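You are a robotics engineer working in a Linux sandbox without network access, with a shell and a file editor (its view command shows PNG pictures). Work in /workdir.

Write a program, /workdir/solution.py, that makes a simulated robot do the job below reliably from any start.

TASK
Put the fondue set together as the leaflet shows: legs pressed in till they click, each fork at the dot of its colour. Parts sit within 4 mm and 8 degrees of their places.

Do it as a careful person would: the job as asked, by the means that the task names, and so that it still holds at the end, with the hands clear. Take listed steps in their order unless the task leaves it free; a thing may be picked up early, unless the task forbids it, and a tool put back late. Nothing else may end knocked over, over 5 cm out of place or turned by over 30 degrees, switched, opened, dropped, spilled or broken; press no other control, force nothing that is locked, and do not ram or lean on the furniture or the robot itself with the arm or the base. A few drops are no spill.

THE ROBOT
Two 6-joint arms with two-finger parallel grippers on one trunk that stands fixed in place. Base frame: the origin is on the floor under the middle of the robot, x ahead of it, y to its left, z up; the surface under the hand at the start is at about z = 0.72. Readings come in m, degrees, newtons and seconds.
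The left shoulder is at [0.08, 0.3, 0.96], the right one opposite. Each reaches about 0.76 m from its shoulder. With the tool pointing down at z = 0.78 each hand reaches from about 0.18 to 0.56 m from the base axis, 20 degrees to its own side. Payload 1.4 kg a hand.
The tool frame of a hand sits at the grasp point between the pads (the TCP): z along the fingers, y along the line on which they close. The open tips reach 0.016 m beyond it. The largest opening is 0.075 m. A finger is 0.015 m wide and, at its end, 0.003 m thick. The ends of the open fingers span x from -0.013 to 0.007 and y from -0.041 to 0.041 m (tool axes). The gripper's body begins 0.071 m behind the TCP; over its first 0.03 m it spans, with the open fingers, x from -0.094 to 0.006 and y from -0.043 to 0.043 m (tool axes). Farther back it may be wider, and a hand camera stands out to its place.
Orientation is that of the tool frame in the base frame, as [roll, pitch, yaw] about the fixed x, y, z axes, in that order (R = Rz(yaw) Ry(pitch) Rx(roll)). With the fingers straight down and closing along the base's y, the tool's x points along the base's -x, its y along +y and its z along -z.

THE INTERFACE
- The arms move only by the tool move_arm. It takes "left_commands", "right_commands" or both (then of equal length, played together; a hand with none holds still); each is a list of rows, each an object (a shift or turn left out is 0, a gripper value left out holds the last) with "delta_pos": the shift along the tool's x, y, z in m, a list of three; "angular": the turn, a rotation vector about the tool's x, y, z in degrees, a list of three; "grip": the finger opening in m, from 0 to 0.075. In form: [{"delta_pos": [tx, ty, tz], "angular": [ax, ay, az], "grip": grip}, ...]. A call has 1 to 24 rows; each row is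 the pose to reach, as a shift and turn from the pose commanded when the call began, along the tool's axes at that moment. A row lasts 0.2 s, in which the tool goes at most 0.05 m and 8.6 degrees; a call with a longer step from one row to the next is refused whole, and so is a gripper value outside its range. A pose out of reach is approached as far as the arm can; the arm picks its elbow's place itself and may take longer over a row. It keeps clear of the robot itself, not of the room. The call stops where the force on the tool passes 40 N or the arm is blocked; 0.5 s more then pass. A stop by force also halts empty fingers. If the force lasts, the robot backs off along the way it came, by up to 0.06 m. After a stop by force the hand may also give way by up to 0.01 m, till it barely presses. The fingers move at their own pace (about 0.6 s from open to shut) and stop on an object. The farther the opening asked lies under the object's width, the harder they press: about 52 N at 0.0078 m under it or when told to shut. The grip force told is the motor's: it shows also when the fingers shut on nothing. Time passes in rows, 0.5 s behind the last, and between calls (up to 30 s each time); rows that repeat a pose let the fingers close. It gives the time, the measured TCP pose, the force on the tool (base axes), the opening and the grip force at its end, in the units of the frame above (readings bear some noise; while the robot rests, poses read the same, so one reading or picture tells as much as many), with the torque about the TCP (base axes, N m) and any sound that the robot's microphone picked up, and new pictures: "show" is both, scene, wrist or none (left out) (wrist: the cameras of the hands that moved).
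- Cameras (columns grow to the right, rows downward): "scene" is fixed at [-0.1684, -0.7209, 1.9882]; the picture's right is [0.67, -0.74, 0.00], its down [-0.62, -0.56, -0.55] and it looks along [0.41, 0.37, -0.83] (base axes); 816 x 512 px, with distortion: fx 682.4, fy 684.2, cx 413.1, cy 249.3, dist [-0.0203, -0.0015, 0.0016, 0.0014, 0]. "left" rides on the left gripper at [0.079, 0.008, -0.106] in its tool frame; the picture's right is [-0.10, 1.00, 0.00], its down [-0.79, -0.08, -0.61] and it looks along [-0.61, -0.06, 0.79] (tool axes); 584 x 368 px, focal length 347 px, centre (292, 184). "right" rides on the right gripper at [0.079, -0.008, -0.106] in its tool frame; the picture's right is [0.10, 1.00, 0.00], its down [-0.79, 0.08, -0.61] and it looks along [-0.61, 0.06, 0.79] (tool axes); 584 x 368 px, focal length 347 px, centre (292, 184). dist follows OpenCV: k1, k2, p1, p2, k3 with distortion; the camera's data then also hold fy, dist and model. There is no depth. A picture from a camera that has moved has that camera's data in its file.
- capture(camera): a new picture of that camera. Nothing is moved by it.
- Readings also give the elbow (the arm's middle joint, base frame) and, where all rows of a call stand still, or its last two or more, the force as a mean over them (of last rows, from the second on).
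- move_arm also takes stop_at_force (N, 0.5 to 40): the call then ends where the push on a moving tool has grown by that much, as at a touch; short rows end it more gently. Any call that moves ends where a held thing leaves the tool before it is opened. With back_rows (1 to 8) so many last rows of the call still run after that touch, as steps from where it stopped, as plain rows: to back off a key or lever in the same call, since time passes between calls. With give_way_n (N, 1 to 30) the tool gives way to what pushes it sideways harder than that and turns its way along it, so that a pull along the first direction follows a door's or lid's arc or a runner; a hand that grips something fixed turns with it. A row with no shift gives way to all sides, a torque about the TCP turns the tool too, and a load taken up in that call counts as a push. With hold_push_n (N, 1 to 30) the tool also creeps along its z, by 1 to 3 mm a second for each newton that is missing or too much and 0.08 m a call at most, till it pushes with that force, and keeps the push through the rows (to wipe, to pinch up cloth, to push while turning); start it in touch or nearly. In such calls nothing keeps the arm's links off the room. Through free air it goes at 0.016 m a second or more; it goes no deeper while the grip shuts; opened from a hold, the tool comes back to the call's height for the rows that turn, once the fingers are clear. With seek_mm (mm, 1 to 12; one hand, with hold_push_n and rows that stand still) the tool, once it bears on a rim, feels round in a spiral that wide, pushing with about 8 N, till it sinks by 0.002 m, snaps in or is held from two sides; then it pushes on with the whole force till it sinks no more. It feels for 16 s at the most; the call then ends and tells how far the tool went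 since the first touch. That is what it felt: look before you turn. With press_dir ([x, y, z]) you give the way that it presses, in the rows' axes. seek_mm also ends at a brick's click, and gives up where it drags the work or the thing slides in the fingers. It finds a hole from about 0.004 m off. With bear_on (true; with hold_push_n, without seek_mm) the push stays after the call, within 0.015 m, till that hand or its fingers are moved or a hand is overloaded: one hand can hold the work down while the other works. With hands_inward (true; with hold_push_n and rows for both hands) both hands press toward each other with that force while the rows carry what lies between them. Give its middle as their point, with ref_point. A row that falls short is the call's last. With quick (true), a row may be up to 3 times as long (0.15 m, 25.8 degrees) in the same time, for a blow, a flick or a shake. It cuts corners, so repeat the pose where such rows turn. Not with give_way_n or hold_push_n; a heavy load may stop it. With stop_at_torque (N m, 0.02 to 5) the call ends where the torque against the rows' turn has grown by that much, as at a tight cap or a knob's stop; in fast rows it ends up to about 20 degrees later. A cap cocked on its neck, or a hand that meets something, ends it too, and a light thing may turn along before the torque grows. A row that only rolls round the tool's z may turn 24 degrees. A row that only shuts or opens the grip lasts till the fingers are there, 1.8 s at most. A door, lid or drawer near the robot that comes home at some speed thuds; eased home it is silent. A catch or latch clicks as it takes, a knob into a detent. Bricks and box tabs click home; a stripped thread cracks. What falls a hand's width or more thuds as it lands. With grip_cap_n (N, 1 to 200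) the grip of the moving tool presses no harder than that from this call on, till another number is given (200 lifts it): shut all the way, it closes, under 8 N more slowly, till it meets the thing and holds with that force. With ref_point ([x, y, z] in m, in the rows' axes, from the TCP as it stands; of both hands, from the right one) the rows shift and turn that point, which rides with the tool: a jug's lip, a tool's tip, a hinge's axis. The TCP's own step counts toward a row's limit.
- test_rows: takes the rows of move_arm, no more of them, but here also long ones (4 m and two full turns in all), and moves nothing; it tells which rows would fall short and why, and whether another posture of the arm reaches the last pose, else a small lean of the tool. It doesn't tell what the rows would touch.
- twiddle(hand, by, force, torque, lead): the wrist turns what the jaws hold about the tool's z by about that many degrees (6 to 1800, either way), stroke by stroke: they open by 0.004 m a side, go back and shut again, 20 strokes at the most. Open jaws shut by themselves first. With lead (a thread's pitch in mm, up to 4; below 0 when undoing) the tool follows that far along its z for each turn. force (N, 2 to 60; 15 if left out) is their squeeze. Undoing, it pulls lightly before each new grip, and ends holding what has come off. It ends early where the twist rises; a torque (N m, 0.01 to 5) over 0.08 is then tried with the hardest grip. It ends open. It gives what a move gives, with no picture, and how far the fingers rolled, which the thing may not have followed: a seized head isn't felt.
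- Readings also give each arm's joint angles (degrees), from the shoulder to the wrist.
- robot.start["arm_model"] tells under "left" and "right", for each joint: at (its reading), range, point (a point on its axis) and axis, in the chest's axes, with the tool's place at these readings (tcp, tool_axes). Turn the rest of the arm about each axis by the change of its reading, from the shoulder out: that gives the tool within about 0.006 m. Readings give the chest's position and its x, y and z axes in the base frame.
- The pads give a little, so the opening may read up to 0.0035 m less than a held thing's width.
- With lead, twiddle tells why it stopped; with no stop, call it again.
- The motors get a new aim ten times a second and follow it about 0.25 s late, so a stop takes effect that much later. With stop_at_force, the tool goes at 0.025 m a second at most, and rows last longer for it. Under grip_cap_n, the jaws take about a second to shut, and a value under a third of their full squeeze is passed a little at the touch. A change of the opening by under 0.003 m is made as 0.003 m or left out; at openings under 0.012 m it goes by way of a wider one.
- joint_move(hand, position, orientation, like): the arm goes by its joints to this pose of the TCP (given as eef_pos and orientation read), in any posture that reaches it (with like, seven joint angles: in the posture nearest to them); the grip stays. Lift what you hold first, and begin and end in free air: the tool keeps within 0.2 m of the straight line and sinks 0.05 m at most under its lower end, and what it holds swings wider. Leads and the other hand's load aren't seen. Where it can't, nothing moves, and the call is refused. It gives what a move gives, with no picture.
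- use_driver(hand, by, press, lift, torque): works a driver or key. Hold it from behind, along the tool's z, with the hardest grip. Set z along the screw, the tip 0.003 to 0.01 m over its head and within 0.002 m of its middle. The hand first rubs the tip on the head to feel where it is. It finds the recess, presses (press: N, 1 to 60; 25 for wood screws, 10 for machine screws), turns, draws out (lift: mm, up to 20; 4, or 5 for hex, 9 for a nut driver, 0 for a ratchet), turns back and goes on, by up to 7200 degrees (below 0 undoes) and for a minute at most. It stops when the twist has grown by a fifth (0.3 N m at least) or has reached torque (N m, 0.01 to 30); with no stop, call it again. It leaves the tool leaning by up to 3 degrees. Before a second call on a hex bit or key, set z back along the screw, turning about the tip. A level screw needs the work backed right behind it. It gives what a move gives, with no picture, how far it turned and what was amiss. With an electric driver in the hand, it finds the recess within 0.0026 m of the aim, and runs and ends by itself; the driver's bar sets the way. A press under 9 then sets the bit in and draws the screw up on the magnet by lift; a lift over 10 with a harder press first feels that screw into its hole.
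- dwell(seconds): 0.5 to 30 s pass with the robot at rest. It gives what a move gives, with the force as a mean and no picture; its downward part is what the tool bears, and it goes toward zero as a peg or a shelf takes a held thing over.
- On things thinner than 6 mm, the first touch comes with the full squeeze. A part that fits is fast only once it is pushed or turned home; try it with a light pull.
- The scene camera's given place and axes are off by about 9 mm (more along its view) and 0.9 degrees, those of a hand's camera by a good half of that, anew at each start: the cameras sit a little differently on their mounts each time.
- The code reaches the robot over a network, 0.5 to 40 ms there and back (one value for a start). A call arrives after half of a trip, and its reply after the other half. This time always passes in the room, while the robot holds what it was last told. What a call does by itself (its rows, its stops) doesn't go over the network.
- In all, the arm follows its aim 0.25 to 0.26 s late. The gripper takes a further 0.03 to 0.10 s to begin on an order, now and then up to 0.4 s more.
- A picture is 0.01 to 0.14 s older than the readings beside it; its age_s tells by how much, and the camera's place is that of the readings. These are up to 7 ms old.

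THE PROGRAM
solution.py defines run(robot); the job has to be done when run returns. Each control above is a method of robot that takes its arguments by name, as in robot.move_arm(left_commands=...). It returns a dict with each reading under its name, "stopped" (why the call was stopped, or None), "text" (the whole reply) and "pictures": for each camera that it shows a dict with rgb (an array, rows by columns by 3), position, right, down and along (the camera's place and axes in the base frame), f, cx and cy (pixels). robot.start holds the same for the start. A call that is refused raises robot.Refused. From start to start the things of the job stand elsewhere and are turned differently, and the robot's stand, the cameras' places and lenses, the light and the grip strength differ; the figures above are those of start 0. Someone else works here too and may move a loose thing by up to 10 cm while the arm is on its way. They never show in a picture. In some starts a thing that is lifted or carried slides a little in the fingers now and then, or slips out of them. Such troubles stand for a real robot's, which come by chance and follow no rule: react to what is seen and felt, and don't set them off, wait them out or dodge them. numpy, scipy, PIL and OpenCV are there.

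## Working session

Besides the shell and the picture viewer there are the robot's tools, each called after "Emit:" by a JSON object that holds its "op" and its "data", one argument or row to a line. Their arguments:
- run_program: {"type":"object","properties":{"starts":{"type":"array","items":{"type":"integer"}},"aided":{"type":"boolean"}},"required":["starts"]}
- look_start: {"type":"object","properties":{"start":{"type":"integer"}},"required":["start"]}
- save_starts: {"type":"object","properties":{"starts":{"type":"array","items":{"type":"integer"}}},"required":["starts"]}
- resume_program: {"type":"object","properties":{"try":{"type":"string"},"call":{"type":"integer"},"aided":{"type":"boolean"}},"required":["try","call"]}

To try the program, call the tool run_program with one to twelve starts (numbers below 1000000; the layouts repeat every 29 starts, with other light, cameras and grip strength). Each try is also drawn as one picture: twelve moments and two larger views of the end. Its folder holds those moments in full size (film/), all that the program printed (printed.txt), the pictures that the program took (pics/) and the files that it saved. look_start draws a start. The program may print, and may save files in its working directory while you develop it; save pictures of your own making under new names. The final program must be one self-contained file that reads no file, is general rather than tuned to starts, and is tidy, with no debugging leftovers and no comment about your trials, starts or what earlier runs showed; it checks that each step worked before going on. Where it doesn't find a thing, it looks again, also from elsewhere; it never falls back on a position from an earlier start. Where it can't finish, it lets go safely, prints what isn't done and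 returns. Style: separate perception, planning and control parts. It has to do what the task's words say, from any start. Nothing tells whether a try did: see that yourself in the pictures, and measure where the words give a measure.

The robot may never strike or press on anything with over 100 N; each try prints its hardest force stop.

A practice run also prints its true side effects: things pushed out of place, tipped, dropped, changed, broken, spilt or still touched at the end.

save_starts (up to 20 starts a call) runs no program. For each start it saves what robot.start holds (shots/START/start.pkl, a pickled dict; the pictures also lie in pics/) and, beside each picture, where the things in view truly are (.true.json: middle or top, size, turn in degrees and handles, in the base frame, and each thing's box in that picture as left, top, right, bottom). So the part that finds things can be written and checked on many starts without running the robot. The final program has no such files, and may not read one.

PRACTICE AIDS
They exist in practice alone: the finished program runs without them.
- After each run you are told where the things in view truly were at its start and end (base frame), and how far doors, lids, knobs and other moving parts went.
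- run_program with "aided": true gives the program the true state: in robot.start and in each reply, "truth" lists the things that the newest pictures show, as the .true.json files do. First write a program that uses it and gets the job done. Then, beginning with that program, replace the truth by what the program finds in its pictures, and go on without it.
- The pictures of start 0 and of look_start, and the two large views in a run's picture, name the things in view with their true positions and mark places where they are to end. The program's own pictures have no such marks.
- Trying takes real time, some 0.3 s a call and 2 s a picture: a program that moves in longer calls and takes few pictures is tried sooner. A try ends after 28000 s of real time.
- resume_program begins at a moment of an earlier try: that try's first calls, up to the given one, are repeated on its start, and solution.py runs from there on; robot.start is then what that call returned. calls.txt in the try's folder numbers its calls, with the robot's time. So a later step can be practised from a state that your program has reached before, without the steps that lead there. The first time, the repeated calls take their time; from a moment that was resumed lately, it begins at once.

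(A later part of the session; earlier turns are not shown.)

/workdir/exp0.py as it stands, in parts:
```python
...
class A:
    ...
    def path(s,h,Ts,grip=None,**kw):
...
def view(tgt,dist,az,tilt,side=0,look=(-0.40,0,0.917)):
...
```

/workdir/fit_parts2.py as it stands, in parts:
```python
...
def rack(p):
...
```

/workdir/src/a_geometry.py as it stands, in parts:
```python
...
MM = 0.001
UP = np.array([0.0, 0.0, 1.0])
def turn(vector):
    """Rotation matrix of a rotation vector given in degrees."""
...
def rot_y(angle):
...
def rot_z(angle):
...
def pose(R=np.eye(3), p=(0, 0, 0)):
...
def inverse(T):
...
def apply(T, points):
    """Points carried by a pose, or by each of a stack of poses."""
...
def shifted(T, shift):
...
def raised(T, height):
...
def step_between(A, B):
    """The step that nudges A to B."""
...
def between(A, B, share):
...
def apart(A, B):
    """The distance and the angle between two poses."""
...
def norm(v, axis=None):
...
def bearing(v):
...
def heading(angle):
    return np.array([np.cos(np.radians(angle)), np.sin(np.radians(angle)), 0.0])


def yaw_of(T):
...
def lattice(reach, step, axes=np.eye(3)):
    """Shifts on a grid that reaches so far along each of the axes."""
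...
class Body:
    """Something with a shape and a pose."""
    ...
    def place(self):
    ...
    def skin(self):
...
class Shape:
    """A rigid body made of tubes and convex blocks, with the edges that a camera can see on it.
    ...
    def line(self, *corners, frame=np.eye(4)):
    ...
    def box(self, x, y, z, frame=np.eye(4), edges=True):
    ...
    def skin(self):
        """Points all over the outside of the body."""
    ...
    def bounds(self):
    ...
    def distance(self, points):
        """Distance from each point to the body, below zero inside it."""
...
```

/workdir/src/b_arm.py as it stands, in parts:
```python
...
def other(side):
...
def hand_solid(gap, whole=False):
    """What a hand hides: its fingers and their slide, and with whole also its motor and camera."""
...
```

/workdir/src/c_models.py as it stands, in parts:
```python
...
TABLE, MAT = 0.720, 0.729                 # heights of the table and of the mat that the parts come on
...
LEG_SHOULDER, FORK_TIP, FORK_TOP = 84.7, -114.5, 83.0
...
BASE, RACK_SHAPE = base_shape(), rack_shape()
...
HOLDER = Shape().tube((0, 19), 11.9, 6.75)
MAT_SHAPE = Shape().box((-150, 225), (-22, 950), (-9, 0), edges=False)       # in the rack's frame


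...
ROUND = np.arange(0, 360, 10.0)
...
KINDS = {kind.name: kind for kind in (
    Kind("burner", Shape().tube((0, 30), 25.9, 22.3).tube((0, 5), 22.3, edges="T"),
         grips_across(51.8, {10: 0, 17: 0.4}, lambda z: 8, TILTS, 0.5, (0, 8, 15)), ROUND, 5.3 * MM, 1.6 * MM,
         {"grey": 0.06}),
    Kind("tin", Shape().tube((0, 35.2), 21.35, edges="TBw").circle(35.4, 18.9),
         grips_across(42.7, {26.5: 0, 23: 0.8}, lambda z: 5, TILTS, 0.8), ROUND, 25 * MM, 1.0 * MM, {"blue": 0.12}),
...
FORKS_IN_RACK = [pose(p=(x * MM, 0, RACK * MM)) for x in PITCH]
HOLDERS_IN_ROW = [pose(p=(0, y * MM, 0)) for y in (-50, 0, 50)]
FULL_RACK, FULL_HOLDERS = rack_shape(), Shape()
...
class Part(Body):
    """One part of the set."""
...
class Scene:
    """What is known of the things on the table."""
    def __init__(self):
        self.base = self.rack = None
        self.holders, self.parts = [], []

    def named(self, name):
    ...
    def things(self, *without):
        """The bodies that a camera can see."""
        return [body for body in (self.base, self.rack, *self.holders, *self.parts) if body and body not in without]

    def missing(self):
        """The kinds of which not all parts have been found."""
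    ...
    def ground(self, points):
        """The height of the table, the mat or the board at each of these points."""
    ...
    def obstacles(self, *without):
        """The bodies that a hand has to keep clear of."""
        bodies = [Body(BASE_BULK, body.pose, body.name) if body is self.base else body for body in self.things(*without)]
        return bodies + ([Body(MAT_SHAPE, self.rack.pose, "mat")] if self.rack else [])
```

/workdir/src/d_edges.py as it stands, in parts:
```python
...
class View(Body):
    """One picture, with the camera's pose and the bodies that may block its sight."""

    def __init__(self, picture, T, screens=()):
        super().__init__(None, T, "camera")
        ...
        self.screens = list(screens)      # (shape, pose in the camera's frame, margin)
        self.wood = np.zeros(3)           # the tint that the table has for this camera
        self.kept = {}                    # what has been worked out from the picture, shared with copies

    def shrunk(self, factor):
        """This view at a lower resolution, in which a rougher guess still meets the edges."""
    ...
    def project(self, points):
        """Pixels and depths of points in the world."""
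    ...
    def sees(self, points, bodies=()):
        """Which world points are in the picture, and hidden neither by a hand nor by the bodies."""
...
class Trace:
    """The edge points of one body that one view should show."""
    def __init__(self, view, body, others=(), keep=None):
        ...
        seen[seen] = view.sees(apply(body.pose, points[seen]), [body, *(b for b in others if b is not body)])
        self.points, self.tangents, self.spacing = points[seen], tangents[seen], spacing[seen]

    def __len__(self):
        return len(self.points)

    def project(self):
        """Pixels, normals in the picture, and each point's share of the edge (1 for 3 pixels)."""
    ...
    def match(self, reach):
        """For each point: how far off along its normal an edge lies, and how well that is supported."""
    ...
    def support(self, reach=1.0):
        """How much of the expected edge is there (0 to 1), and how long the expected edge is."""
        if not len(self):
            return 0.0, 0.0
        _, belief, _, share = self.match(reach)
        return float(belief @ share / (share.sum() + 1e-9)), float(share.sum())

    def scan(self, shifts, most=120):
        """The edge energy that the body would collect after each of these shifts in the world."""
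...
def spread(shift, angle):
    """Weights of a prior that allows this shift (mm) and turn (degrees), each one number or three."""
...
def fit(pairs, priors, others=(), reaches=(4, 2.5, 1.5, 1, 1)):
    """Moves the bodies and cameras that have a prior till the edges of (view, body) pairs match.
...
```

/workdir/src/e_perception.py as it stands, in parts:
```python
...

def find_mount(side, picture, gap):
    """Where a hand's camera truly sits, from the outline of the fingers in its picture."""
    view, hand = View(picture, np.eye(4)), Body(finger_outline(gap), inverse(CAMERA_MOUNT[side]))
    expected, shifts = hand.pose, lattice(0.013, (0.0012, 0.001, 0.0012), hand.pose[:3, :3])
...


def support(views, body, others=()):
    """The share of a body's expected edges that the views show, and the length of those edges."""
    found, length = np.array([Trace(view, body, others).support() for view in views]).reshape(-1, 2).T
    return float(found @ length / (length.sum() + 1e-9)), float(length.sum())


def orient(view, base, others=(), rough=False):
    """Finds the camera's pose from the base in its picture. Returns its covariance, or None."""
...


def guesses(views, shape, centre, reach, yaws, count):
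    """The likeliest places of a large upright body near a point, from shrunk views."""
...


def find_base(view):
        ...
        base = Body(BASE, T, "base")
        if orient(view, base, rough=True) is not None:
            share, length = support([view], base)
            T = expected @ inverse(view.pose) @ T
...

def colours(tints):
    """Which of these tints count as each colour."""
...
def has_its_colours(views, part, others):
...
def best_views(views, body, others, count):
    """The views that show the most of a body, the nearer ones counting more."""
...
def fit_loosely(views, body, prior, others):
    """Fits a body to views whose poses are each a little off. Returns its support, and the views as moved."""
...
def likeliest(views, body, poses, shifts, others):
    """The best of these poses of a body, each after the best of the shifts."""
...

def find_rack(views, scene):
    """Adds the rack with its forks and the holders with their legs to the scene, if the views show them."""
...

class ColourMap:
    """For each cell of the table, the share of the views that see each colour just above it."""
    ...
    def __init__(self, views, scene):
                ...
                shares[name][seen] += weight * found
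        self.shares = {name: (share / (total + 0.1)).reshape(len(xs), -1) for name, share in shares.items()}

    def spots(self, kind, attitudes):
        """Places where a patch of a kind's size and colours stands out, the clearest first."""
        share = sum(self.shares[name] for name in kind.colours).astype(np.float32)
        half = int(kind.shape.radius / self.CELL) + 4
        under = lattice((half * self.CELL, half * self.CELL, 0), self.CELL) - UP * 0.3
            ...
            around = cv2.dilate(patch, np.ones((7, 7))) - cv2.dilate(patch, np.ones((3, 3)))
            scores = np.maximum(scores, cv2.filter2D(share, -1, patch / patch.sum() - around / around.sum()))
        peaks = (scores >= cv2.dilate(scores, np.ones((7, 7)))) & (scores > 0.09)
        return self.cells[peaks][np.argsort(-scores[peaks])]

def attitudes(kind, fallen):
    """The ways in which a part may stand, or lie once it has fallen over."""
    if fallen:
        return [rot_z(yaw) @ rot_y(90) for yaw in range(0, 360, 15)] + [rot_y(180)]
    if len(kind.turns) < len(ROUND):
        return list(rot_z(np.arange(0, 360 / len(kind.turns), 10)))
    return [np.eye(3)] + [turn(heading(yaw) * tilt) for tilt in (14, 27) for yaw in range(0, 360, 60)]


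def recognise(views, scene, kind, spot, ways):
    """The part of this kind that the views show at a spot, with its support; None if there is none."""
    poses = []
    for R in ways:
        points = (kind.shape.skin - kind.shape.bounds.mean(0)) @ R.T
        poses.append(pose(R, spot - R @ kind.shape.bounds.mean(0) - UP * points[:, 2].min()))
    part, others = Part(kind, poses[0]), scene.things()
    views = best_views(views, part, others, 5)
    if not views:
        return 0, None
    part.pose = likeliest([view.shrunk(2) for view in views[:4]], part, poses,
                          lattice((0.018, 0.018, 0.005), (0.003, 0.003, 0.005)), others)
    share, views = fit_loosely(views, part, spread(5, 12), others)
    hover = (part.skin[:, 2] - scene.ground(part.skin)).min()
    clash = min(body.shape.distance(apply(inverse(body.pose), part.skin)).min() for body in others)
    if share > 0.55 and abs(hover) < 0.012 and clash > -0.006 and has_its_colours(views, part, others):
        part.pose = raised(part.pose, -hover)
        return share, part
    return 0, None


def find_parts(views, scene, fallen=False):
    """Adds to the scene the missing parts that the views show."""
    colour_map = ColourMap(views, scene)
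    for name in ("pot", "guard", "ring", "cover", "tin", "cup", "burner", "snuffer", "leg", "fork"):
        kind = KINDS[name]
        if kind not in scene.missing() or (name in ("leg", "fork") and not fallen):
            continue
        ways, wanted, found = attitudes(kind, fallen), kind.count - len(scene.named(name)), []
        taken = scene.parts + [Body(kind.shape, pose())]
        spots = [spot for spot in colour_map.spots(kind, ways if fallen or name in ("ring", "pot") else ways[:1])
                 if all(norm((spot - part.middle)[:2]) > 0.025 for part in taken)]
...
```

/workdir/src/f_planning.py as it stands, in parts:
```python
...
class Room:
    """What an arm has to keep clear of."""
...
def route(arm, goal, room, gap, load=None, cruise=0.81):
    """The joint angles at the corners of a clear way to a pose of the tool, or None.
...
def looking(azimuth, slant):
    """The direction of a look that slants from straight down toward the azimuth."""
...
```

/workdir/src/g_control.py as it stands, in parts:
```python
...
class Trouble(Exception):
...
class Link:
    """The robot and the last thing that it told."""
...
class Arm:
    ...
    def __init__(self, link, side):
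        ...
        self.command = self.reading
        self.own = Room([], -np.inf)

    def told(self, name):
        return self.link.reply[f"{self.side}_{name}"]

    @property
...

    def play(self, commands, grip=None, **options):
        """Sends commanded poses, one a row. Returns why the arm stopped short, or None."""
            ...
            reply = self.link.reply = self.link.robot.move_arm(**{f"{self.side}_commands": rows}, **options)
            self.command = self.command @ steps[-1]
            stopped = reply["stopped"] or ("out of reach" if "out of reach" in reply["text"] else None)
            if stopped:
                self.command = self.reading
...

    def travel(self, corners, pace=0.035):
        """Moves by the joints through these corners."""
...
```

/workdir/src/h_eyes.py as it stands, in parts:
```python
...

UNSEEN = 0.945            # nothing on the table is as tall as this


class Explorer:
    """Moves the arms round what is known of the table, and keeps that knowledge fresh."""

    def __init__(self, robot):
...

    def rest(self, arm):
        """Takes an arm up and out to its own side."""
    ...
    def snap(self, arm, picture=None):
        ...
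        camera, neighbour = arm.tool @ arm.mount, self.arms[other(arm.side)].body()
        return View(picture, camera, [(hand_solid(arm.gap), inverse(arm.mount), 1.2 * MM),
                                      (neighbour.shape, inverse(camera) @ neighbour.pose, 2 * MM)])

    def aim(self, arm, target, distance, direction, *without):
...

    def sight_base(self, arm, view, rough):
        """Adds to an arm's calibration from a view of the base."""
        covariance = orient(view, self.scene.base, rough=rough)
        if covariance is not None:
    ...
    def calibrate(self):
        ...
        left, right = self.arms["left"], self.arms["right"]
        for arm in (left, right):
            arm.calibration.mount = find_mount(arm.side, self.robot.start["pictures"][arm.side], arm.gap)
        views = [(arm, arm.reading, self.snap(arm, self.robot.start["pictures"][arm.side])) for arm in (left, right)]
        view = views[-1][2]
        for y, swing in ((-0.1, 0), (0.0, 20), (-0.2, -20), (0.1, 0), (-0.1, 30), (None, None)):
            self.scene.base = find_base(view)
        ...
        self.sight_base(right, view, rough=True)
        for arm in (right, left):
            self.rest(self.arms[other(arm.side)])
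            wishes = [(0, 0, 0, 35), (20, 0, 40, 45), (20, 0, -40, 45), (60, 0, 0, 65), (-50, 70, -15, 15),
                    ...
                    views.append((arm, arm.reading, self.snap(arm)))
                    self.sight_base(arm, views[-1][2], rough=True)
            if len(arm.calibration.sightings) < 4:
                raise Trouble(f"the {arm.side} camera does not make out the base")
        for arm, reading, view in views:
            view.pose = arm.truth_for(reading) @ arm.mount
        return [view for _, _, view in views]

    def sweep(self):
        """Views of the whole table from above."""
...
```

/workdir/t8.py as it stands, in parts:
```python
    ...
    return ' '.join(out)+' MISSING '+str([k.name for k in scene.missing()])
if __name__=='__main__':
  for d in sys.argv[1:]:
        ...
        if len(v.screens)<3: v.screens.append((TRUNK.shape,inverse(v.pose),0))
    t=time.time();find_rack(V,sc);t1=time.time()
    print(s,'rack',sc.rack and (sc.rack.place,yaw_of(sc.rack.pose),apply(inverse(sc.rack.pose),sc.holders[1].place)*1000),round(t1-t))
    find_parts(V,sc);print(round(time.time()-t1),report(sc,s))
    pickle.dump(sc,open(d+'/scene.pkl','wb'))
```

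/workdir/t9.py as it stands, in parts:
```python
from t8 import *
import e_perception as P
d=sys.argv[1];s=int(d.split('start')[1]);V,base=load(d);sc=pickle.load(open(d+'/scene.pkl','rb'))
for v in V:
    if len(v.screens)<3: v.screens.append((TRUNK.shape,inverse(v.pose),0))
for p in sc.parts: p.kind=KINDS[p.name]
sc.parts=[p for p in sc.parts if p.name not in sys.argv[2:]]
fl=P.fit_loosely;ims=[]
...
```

View /workdir/v/a.png

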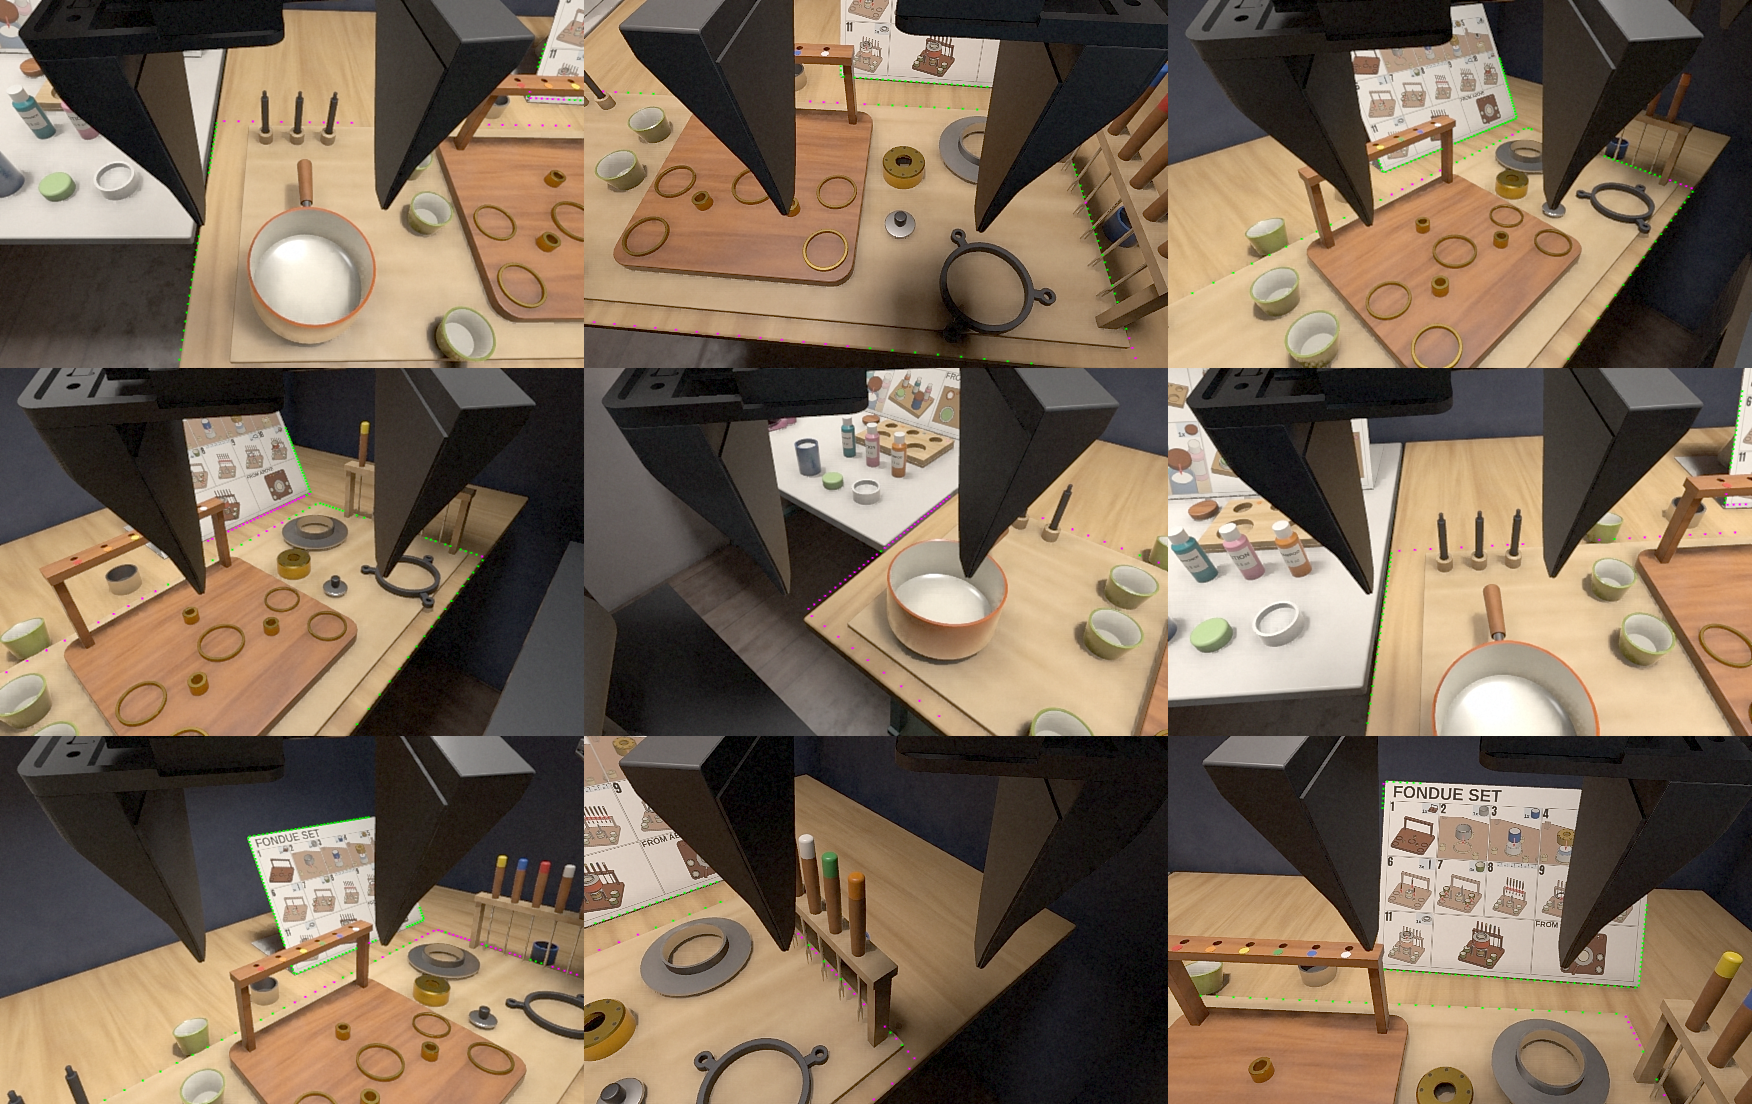

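```bash
cd /workdir; cat > fit_mat.py <<'E'
from t8 import *
def mat(p):
    return Shape().line((p['x0'],p['y0'],0),(p['x1'],p['y0'],0),(p['x1'],p['y1'],0),(p['x0'],p['y1'],0),(p['x0'],p['y0'],0)).box((p['x0']+3,p['x1']-3),(p['y0']+3,p['y1']-3),(-9,-1),edges=False)
for s in (19,12,1,23):
    d=f'runs/009_start{s}';V,base=load(d);sc=pickle.load(open(d+'/scene.pkl','rb'))
    for v in V:
        if len(v.screens)<3: v.screens.append((TRUNK.shape,inverse(v.pose),0))
    M=dict(x0=-135,x1=214,y0=-15,y1=888);m=Body(mat(M),sc.rack.pose)
    for r in (4,3,2,1.5):
        o=shapefit(mat,M,list(M),[(v,m,m,(sc.rack.pose,spread(.01,(.01,.01,2))),{}) for v in V],r,sig=20,others=lambda v:sc.things())
    print(o,yaw_of(m.pose),bearing(sc.holders[1].place-sc.rack.place)-bearing(np.array([190,804.])))
E
python3 fit_mat.py
```

```text
x0=-139.31(0.21) x1=220.31(0.26) y0=-20.95(0.24) y1=882.31(0.22) -0.8368837058186 -0.49196580342886875
x0=-137.40(0.24) x1=221.21(0.26) y0=-21.16(0.23) y1=886.37(0.25) 0.9125441867684089 1.104529279976731
x0=-139.58(0.27) x1=219.65(0.25) y0=-20.83(0.26) y1=885.26(0.32) -1.7154915758507383 -1.4700901141686984
x0=-140.44(0.21) x1=219.15(0.26) y0=-21.86(0.22) y1=884.27(0.27) 0.2872489007677922 0.4901076835037941
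```

```bash
cd /workdir; python3 - <<'E'
p='src/c_models.py';s=open(p).read()
s=s.replace('''MAT_SHAPE = Shape().box((-150, 225), (-22, 950), (-9, 0), edges=False)       # in the rack's frame
''','''LEAFLET = (Shape().line((0, -214, 0), (0, 214, 0), (0, 214, 303), (0, -214, 303), (0, -214, 0), frame=pose(rot_y(28.4)))
           .box((0, 20), (-214, 214), (0, 303), pose(rot_y(28.4)), edges=False))
# These are in the rack's frame: the rack and the legs' holders are fixed to the mat.
MAT_SHAPE = Shape().box((-139, 220), (-21, 885), (-9, 0), edges=False)
NEXT_TABLE = Shape().box((-50, 800), (985, 1500), (-20, 100), edges=False)
HOLDERS_AT = (0.19, 0.804, 0)
''')
s=s.replace("self.base = self.rack = None","self.base = self.rack = self.leaflet = None")
s=s.replace("return [body for body in (self.base, self.rack, *self.holders, *self.parts) if body and body not in without]",
"return [body for body in (self.base, self.rack, self.leaflet, *self.holders, *self.parts)\n                if body and body not in without]")
s=s.replace('''([Body(MAT_SHAPE, self.rack.pose, "mat")] if self.rack else [])''','''[Body(shape, self.rack.pose) for shape in (MAT_SHAPE, NEXT_TABLE) if self.rack]''')
open(p,'w').write(s)

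p='src/d_edges.py';s=open(p).read()
s=s.replace('''        self.points, self.tangents, self.spacing = points[seen], tangents[seen], spacing[seen]
''','''        self.points, self.tangents, self.spacing = points[seen], tangents[seen], spacing[seen]
        pixels, _, share = self.project()
        cells = np.unique((pixels // 4) @ (1, 1000), return_inverse=True)[1]
        self.spacing = self.spacing / np.maximum(np.bincount(cells, share)[cells] / 1.9, 1)     # edges that coincide count once
''')
s=s.replace('''        """How much of the expected edge is there (0 to 1), and how long the expected edge is."""
        if not len(self):
            return 0.0, 0.0
        _, belief, _, share = self.match(reach)
        return float(belief @ share / (share.sum() + 1e-9)), float(share.sum())
''','''        """The length of edge that is found and that is expected, across each of six directions."""
        if not len(self):
            return np.zeros((2, 6))
        _, belief, normals, share = self.match(reach)
        across = share[:, None] * (normals @ heading(np.arange(0, 180, 30.0))[:, :2].T) ** 2
        return np.array([belief @ across, across.sum(0)])
''')
open(p,'w').write(s)
p='src/a_geometry.py';s=open(p).read()
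s=s.replace('''    return np.array([np.cos(np.radians(angle)), np.sin(np.radians(angle)), 0.0])''','''    return rot_z(angle)[..., 0]''')
open(p,'w').write(s)

p='src/e_perception.py';s=open(p).read()
s=s.replace('''    """The share of a body's expected edges that the views show, and the length of those edges."""
    found, length = np.array([Trace(view, body, others).support() for view in views]).reshape(-1, 2).T
    return float(found @ length / (length.sum() + 1e-9)), float(length.sum())
''','''    """The share of a body's edges that the views show, in their weakest direction, and the edges' length."""
    found, length = np.array([Trace(view, body, others).support() for view in views]).transpose(1, 0, 2)
    mean = found.sum() / (length.sum() + 1e-9)
    weakest = ((found + 5 * mean) / (length + 5)).min(1)
    return float(weakest @ length.sum(1) / (length.sum() + 1e-9)), float(length.sum() / 3)
''')
a=s.index('def find_rack');b=s.index('class ColourMap')
s=s[:a]+'''def find_fixture(views, scene, shape, T, reach, swing):
    """The pose of a large upright body that stands within this reach and swing of a pose, or None."""
    body, others, best = Body(shape, T), scene.things(), (0.4, None)
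    views = best_views(views, body, others, 8)
    for body.pose in guesses(views, shape, body.place, reach, yaw_of(T) + np.arange(-swing, swing + 1, 3), 3):
        share = fit_loosely(best_views(views, body, others, 6), body, spread(5, (0.3, 0.3, 3)), others)[0]
        best = max(best, (share, pose(rot_z(yaw_of(body.pose)), (*body.place[:2], T[2, 3]))), key=lambda b: b[0])
    return best[1]


def find_fixtures(views, scene):
    """Adds to the scene the rack with its forks, the holders with their legs and the leaflet, if the views show them."""
    rack = find_fixture(views, scene, FULL_RACK, pose(p=(0.39, -0.54, MAT)), (0.09, 0.09), 9)
    holders = None if rack is None else find_fixture(views, scene, FULL_HOLDERS, rack @ pose(p=HOLDERS_AT), (0, 0), 3)
    if holders is not None:
        scene.rack = Body(RACK_SHAPE, rack, "rack")
        scene.holders = [Body(HOLDER, holders @ T, "holder") for T in HOLDERS_IN_ROW]
        scene.parts += [Part(KINDS["fork"], rack @ T, -FORK_TIP * MM) for T in FORKS_IN_RACK]
        scene.parts += [Part(KINDS["leg"], holder.pose, HOLDER.bounds[1, 2]) for holder in scene.holders]
        leaflet = find_fixture(views, scene, LEAFLET, rack @ pose(p=(0.32, 0.16, TABLE - MAT)), (0.09, 0.09), 18)
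        scene.leaflet = None if leaflet is None else Body(LEAFLET, leaflet, "leaflet")


'''+s[b:]
s=s.replace('''        self.shares = {name: (share / (total + 0.1)).reshape(len(xs), -1) for name, share in shares.items()}
''','''        self.shares = {name: (share / (total + 0.1)).reshape(len(xs), -1) for name, share in shares.items()}
        self.known = (total / (total + 0.1)).reshape(len(xs), -1)
''')
s=s.replace('''        share = sum(self.shares[name] for name in kind.colours).astype(np.float32)
''','''        share = sum(self.shares[name] for name in kind.colours)
''')
s=s.replace('''            scores = np.maximum(scores, cv2.filter2D(share, -1, patch / patch.sum() - around / around.sum()))
''','''            inside, outside, known = (cv2.filter2D(image, -1, mask / mask.sum())
                                      for image, mask in ((share, patch), (share, around), (self.known, around)))
            scores = np.maximum(scores, inside - outside / (known + 0.02))
''')
a=s.index('def attitudes');
s=s[:a]+'''def attitudes(kind, fallen):
    """Groups of the ways in which a part may stand, or lie once it has fallen over."""
    if fallen:
        return [[rot_z(yaw) @ rot_y(90) for yaw in range(0, 360, 15)], [rot_y(180)]]
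    if len(kind.turns) < len(ROUND):
        return [list(rot_z(np.arange(0, 360 / len(kind.turns), 10)))]
    return [[np.eye(3)], [turn(heading(yaw) * tilt) for tilt in (14, 27) for yaw in range(0, 360, 60)]]


def recognise(views, scene, kind, spot, ways):
    """The support for a part of this kind at a spot, lying in one of these ways, and that part."""
    poses = []
    for R in ways:
        points = (kind.shape.skin - kind.shape.bounds.mean(0)) @ R.T
        poses.append(pose(R, spot - R @ kind.shape.bounds.mean(0) - UP * points[:, 2].min()))
    part, others = Part(kind, poses[0]), scene.things()
    views = best_views(views, part, others, 5)
    if not views:
        return 0.0, part
    part.pose = likeliest([view.shrunk(2) for view in views[:4]], part, poses,
                          lattice((0.018, 0.018, 0.005), (0.003, 0.003, 0.005)), others)
    share, views = fit_loosely(views, part, spread(5, 12), others)
    hover = (part.skin[:, 2] - scene.ground(part.skin)).min()
    clash = min(body.shape.distance(apply(inverse(body.pose), part.skin)).min() for body in others)
    is_sound = abs(hover) < 0.012 and clash > -0.006 and has_its_colours(views, part, others)
    part.pose = raised(part.pose, -hover)
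    return share * is_sound, part


def find_parts(views, scene, fallen=False):
    """Adds to the scene the missing parts that the views show."""
    colour_map = ColourMap(views, scene)
    for name in ("pot", "guard", "ring", "cover", "tin", "cup", "burner", "snuffer", "leg", "fork"):
        kind = KINDS[name]
        if kind not in scene.missing() or (name in ("leg", "fork") and not fallen):
            continue
        groups, wanted, found = attitudes(kind, fallen), kind.count - len(scene.named(name)), []
        spots = [spot for spot in colour_map.spots(kind, groups[0])
                 if all(norm((spot - part.middle)[:2]) > 0.02 and
                        part.shape.distance(apply(inverse(part.pose), [spot + UP * 0.012]))[0] > 0.01 for part in scene.parts)]
        for spot in spots[:wanted + 5]:
            best = 0.0, None
            for ways in groups:
                if sum(share > SURE for share, _ in found) < wanted and best[0] < SURE:
                    best = max(best, recognise(views, scene, kind, spot, ways), key=lambda b: b[0])
            if best[0] > LIKELY and all(norm(best[1].middle - rival.middle) > 0.02 for _, rival in found):
                found.append(best)
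        scene.parts += [part for _, part in sorted(found, key=lambda f: -f[0])[:wanted]]
'''
s=s.replace('''

def find_mount''','''
LIKELY, SURE = 0.5, 0.67      # shares of a body's edges that have to show


def find_mount''',1)
open(p,'w').write(s)
E
sed -i 's/find_rack(V,sc)/find_fixtures(V,sc)/; s/apply(inverse(sc.rack.pose),sc.holders\[1\].place)\*1000/sc.leaflet and (apply(inverse(sc.rack.pose),sc.leaflet.place),round(yaw_of(sc.leaflet.pose)))/' t8.py
cat >> t8.py <<'E'
E
python3 - <<'E'
s=open('/workdir/t8.py').read()
s=s.replace("if __name__=='__main__':","""import e_perception as P
_r=P.recognise;LOG=[]
def rec(*a):
    r=_r(*a);LOG.append(f'{a[2].name[:3]}{r[0]:.2f}');return r
P.recognise=rec
if __name__=='__main__':""").replace("    pickle.dump(sc,","    print(' '.join(LOG));LOG.clear();pickle.dump(sc,")
open('/workdir/t8.py','w').write(s)
E
python3 t8.py runs/009_start{1,19} >o1.txt & python3 t8.py runs/009_start{23,12}; wait; cat o1.txt
```

```text
23 rack (array([ 0.451, -0.54 ,  0.729]), np.float64(0.5749125791401435), (array([ 0.359,  0.247, -0.009]), -9)) 10
11 pot:64/0 guard:6/1 ring:6/1 cover:5/1 tin:6/1 cup:4/1 cup:6/1 cup:4/1 cup:11/2 burner:7/3 snuffer:7/2 MISSING []
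pot0.52 pot0.63 pot0.60 pot0.65 pot0.00 pot0.00 gua0.68 rin0.83 cov0.82 tin0.77 cup0.81 cup0.74 cup0.75 cup0.74 bur0.15 bur0.18 bur0.65 bur0.65 bur0.00 bur0.00 bur0.18 bur0.20 bur0.00 bur0.00 bur0.00 bur0.00 snu0.74
12 rack (array([ 0.344, -0.539,  0.729]), np.float64(1.0731331450864667), (array([ 0.322,  0.175, -0.009]), -7)) 5
8 pot:5/0 guard:5/1 ring:3/1 cover:1/1 tin:8/1 cup:2/1 cup:4/1 cup:1/-1 cup:4/2 burner:4/1 snuffer:5/-0 MISSING []
pot0.79 gua0.70 rin0.79 cov0.84 tin0.80 cup0.76 cup0.78 cup0.71 cup0.00 cup0.00 cup0.00 cup0.00 cup0.75 bur0.61 bur0.61 bur0.00 bur0.00 bur0.00 bur0.00 bur0.23 bur0.22 bur0.00 bur0.00 bur0.00 bur0.00 snu0.75
1 rack (array([ 0.334, -0.602,  0.729]), np.float64(-1.4912858087884444), (array([ 0.333,  0.239, -0.009]), -9)) 12
10 pot:77/0 guard:7/1 ring:1/0 cover:2/0 tin:3/0 cup:3/1 cup:1/1 cup:5/1 cup:7/2 burner:7/0 MISSING ['snuffer']
pot0.00 pot0.65 pot0.63 pot0.71 gua0.72 rin0.83 cov0.84 tin0.77 cup0.78 cup0.80 cup0.75 cup0.77 bur0.00 bur0.00 bur0.74 snu0.00 snu0.00 snu0.00 snu0.00 snu0.00 snu0.39 snu0.00 snu0.00 snu0.00 snu0.00 snu0.00 snu0.00
19 rack (array([ 0.422, -0.535,  0.729]), np.float64(-0.6464062248242212), (array([ 0.298,  0.144, -0.009]), -3)) 10
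8 pot:7/0 guard:5/1 ring:21/1 cover:1/1 tin:8/5 cup:5/1 cup:3/0 cup:4/1 cup:4/-2 burner:5/1 snuffer:3/2 MISSING []
pot0.68 gua0.69 rin0.82 cov0.85 tin0.86 cup0.79 cup0.78 cup0.78 cup0.73 bur0.00 bur0.16 bur0.00 bur0.00 bur0.77 snu0.76
```

```bash
cd /workdir
python3 - <<'E'
p='src/e_perception.py';s=open(p).read()
a=s.index('def orient');b=s.index('def guesses')
s=s[:a]+'''def orient(view, bodies, others=(), rough=False):
    """Finds the camera's pose from bodies that stand still. Returns its covariance, or None."""
    expected, others = view.pose, [*bodies, *others]
    if rough:
        rolls, shifts = range(-6, 7, 2), lattice((0.04, 0.04, 0.012), (0.002, 0.002, 0.006), view.pose[:3, :3])
    else:
        rolls, shifts = (-1, 0, 1), lattice((0.009, 0.009, 0.006), (0.001, 0.001, 0.002), view.pose[:3, :3])
    best = -np.inf, expected
    for roll in rolls:
        view.pose = expected @ pose(rot_z(roll))
        traces = [trace for trace in (Trace(view.shrunk(2), body, others) for body in bodies) if len(trace) > 10]
        if traces:
            scores = sum(trace.scan(shifts) for trace in traces) * (1 - 0.15 * (norm(shifts, axis=1) / shifts.max()) ** 2)
            best = max(best, (scores.max(), shifted(view.pose, -shifts[scores.argmax()])), key=lambda b: b[0])
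    view.pose = best[1]
    covariance = fit([(view, body) for body in bodies], {view: (expected, spread(10, 4) if rough else spread(3, 0.7))},
                     others, (5, 4, 3, 2, 1.5, 1) if rough else (3, 2, 1.5, 1))
    shares, lengths = np.array([support([view], body, others) for body in bodies]).T
    if lengths.sum() > 60 and shares @ lengths > 0.45 * lengths.sum():
        return covariance[view]
    view.pose = expected
    return None


def track(views, part, others, reach, angle):
    """Fits a part that lies within this reach and angle of where it is thought to be. Returns its support."""
    expected = part.pose
    part.pose = likeliest([view.shrunk(2) for view in views], part, [expected], lattice(reach, max(reach / 7, MM)), others)
    fit([(view, part) for view in views], {part: (expected, spread(0.6 * reach / MM, angle))}, others)
    share, length = support(views, part, others)
    return share * min(1.0, length / 40)


'''+s[b:]
s=s.replace("orient(view, base, rough=True)","orient(view, [base], rough=True)")
s=s.replace('''    share, views = fit_loosely(views, part, spread(5, 12), others)
''','''    share, views = fit_loosely(views, part, spread(5, 12), others)
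    if len(kind.turns) < len(ROUND):
        part.pose = likeliest([view.shrunk(2) for view in views], part, part.pose @ pose(rot_z(np.arange(0, 360, 4))),
                              lattice(0, 1), others)
        share, views = fit_loosely(views, part, spread(5, 12), others)
''')
open(p,'w').write(s)

p='src/g_control.py';s=open(p).read()
s=s.replace('''        self.own = Room([], -np.inf)

''','''        self.own = Room([], -np.inf)
        self.wood = np.zeros(3)           # the tint that the table has for this hand's camera
        self.part = self.held = None      # what the fingers hold, and its pose in the tool's frame

''',1)
s=s.replace('''    def play(self, commands, grip=None, **options):''','''    def hold(self, part):
        """Notes that a part, or none, rides with the tool from now on."""
        self.part, self.held = part, part and inverse(self.tool) @ part.pose

    def set_bias(self, bias):
        self.bias = bias
        if self.part:
            self.part.pose = self.tool @ self.held

    def play(self, commands, grip=None, **options):''')
s=s.replace('''            self.command = self.command @ steps[-1]
''','''            self.command = self.command @ steps[-1]
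            self.set_bias(self.bias)
''')
s=s.replace('''    def travel(self''','''    def follow(self, tool, stretch=0.03, **options):
        """Moves straight to a pose, getting back on the line after each stretch."""
        start = self.tool
        count = 1 + int(apart(start, tool)[0] / stretch)
        for n in range(count):
            stopped = self.slide(between(start, tool, (n + 1) / count), **options)
            if stopped:
                raise Trouble(f"the {self.side} hand was stopped: {stopped}")

    def press(self, direction, force, rows=3, **options):
        """Creeps along a direction till the tool pushes with this force. Returns what the robot told of it."""
        lag = step_between(self.reading, self.command)
        self.play([self.command] * rows, hold_push_n=force, press_dir=(direction @ self.tool[:3, :3]).tolist(), **options)
        return self.link.reply["text"]

    def travel(self''')
open(p,'w').write(s)

p='src/h_eyes.py';s=open(p).read()
a=s.index('UNSEEN =');b=s.index('    def rest')
s=s[:a]+'''TALL, SMALL = 0.945, 0.785        # heights that nothing on the table, and no loose part but the pot, reaches


class Explorer:
    """Moves the arms round what is known of the table, and keeps that knowledge fresh."""

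    def __init__(self, robot):
        self.robot, self.link, self.scene = robot, Link(robot), Scene()
        self.arms = {side: Arm(self.link, side) for side in SIDES}

    def room(self, arm):
        """What an arm has to keep clear of; while things are missing, it keeps above them."""
        missing = self.scene.missing()
        floor = TALL if not self.scene.rack else 0.82 if KINDS["pot"] in missing else SMALL if missing else TABLE
        return Room([*self.scene.obstacles(arm.part), self.arms[other(arm.side)].body(0.02)], floor)

    def go(self, arm, tool):
        """Brings the tool to a pose by a clear way."""
        load = arm.part and apply(arm.held, arm.part.shape.skin)
        cruise = 0.775 + arm.tool[2, 3] - arm.part.skin[:, 2].min() if arm.part else 0.81
        corners = route(arm, tool, self.room(arm), arm.gap, load, cruise)
        if corners is None:
            raise Trouble(f"no clear way for the {arm.side} arm")
        if apart(arm.tool, tool)[0] > 0.08:
            arm.set_bias(np.zeros(6))
        arm.travel(corners, 0.025 if arm.part else 0.035)

'''+s[b:]
s=s.replace('''        return View(picture, camera, [(hand_solid(arm.gap), inverse(arm.mount), 1.2 * MM),
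                                      (neighbour.shape, inverse(camera) @ neighbour.pose, 2 * MM)])
''','''        return View(picture, camera, [(hand_solid(arm.gap), inverse(arm.mount), 1.2 * MM), (TRUNK.shape, inverse(camera), 0),
                                      (neighbour.shape, inverse(camera) @ neighbour.pose, 2 * MM)], arm.wood)
''')
s=s.replace("orient(view, self.scene.base, rough=rough)","orient(view, [self.scene.base], rough=True)").replace("def sight_base(self, arm, view, rough):","def sight_base(self, arm, view):").replace(", rough=True)\n        for arm in (right",")\n        for arm in (right").replace("views[-1][2], rough=True)","views[-1][2])")
s=s.replace('''        for arm, reading, view in views:
            view.pose = arm.truth_for(reading) @ arm.mount
''','''        for arm in (left, right):
            arm.wood = table_tint([view for owner, _, view in views if owner is arm], self.scene.base)
        for arm, reading, view in views:
            view.pose, view.wood = arm.truth_for(reading) @ arm.mount, arm.wood
''')
a=s.index('    def sweep')
s=s[:a]+'''    def sweep(self, spots):
        """Views of spots on the table: rows of the side that looks, x, y from the base, swing, slant and distance."""
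        views = []
        for side, x, y, swing, slant, distance in spots:
            arm, target = self.arms[side], np.array([x, self.scene.base.place[1] + y, MAT])
            self.rest(self.arms[other(side)])
            if self.aim(arm, target, distance, looking(bearing(target - SHOULDER[side]) + swing, slant)):
                views.append(self.snap(arm))
        return views

    def survey(self):
        """Finds everything, looking into more corners as long as something is missing."""
        views = self.calibrate()
        for spots in SWEEPS:
            views += self.sweep(spots)
            if not self.scene.rack:
                find_fixtures(views, self.scene)
            if self.scene.rack:
                find_parts(views, self.scene)
            if not self.scene.missing():
                break
        return views
'''
s=s.replace('''

class Explorer''','''SWEEPS = [[("left", 0.33, 0.43, 0, 15, 0.36), ("left", 0.5, 0.42, 0, 30, 0.36), ("left", 0.7, 0.38, 0, 45, 0.36),
           ("left", 0.7, 0.18, 0, 45, 0.36), ("left", 0.68, 0, 0, 50, 0.36), ("right", 0.68, -0.02, 0, 42, 0.36),
           ("right", 0.66, -0.24, 0, 40, 0.36), ("right", 0.5, -0.44, 0, 30, 0.36), ("right", 0.33, -0.48, 0, 20, 0.36)],
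          [("right", 0.3, -0.53, -20, 15, 0.3), ("right", 0.45, -0.53, 10, 25, 0.3), ("right", 0.21, -0.3, -50, 15, 0.25),
           ("right", 0.21, -0.05, 20, 25, 0.25), ("right", 0.66, -0.1, 0, 30, 0.27), ("left", 0.7, 0.05, 0, 40, 0.27),
           ("left", 0.21, 0.15, -20, 25, 0.25), ("left", 0.22, 0.3, -50, 15, 0.25)]]


class Explorer''',1)
open(p,'w').write(s)
p='src/d_edges.py';s=open(p).read()
s=s.replace("def __init__(self, picture, T, screens=()):","def __init__(self, picture, T, screens=(), wood=np.zeros(3)):").replace("self.wood = np.zeros(3)           #","self.wood = wood                  #")
open(p,'w').write(s)
p='src/e_perception.py';s=open(p).read()
s=s.replace('''def colours(tints):''','''def table_tint(views, base):
    """The tint of the bare table round the base."""
    points = lattice((0.25, 0.42, 0), 0.012) + (0.52, base.place[1], MAT)
    tints = np.vstack([view.shrunk(2).tints(points[view.sees(points, [base])]) for view in views])
    return np.median(tints[tints[:, 2] > np.median(tints[:, 2]) - 0.7], axis=0)


def colours(tints):''')
open(p,'w').write(s)
E
cat > solution.py <<'E'
import os;os.environ['OMP_NUM_THREADS']='1';os.environ['OPENBLAS_NUM_THREADS']='1'
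import sys,pickle,time;sys.path.insert(0,'/workdir/src')
from h_eyes import *
cv2.setNumThreads(1)
def run(robot):
    t=time.time();e=Explorer(robot);V=e.survey()
    for v in V: v.kept={}
    pickle.dump((V,e.scene.base.pose,{s:a.calibration for s,a in e.arms.items()}),open('survey.pkl','wb'));pickle.dump(e.scene,open('scene.pkl','wb'))
    print(len(V),[k.name for k in e.scene.missing()],[len(a.calibration.sightings) for a in e.arms.values()],round(time.time()-t),round(time.process_time()))
E
python3 t8.py runs/009_start{1,19} >o1.txt & python3 t8.py runs/009_start23; wait; cat o1.txt
```

```text
23 rack (array([ 0.451, -0.54 ,  0.729]), np.float64(0.5749125791401435), (array([ 0.359,  0.247, -0.009]), -9)) 9
13 pot:6/0 guard:6/1 ring:6/1 cover:5/1 tin:6/1 cup:4/1 cup:6/1 cup:4/1 cup:11/2 burner:7/3 snuffer:7/2 MISSING []
pot0.71 gua0.68 rin0.83 cov0.82 tin0.77 cup0.81 cup0.74 cup0.75 cup0.74 bur0.15 bur0.18 bur0.65 bur0.65 bur0.00 bur0.00 bur0.18 bur0.20 bur0.00 bur0.00 bur0.00 bur0.00 snu0.74
1 rack (array([ 0.334, -0.602,  0.729]), np.float64(-1.4912858087884444), (array([ 0.333,  0.239, -0.009]), -9)) 11
17 pot:82/0 guard:7/1 ring:22/0 cover:2/0 tin:3/0 cup:3/1 cup:1/1 cup:5/1 cup:7/2 burner:7/0 MISSING ['snuffer']
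pot0.00 pot0.78 gua0.72 rin0.83 cov0.84 tin0.77 cup0.78 cup0.80 cup0.75 cup0.77 bur0.00 bur0.00 bur0.74 snu0.00 snu0.00 snu0.00 snu0.00 snu0.00 snu0.39 snu0.00 snu0.00 snu0.00 snu0.00 snu0.00 snu0.00
19 rack (array([ 0.422, -0.535,  0.729]), np.float64(-0.6464062248242212), (array([ 0.298,  0.144, -0.009]), -3)) 10
12 pot:6/0 guard:5/1 ring:3/1 cover:1/1 tin:8/5 cup:5/1 cup:3/0 cup:4/1 cup:4/-2 burner:5/1 snuffer:3/2 MISSING []
pot0.79 gua0.69 rin0.82 cov0.85 tin0.86 cup0.79 cup0.78 cup0.78 cup0.73 bur0.00 bur0.16 bur0.00 bur0.00 bur0.77 snu0.76
```

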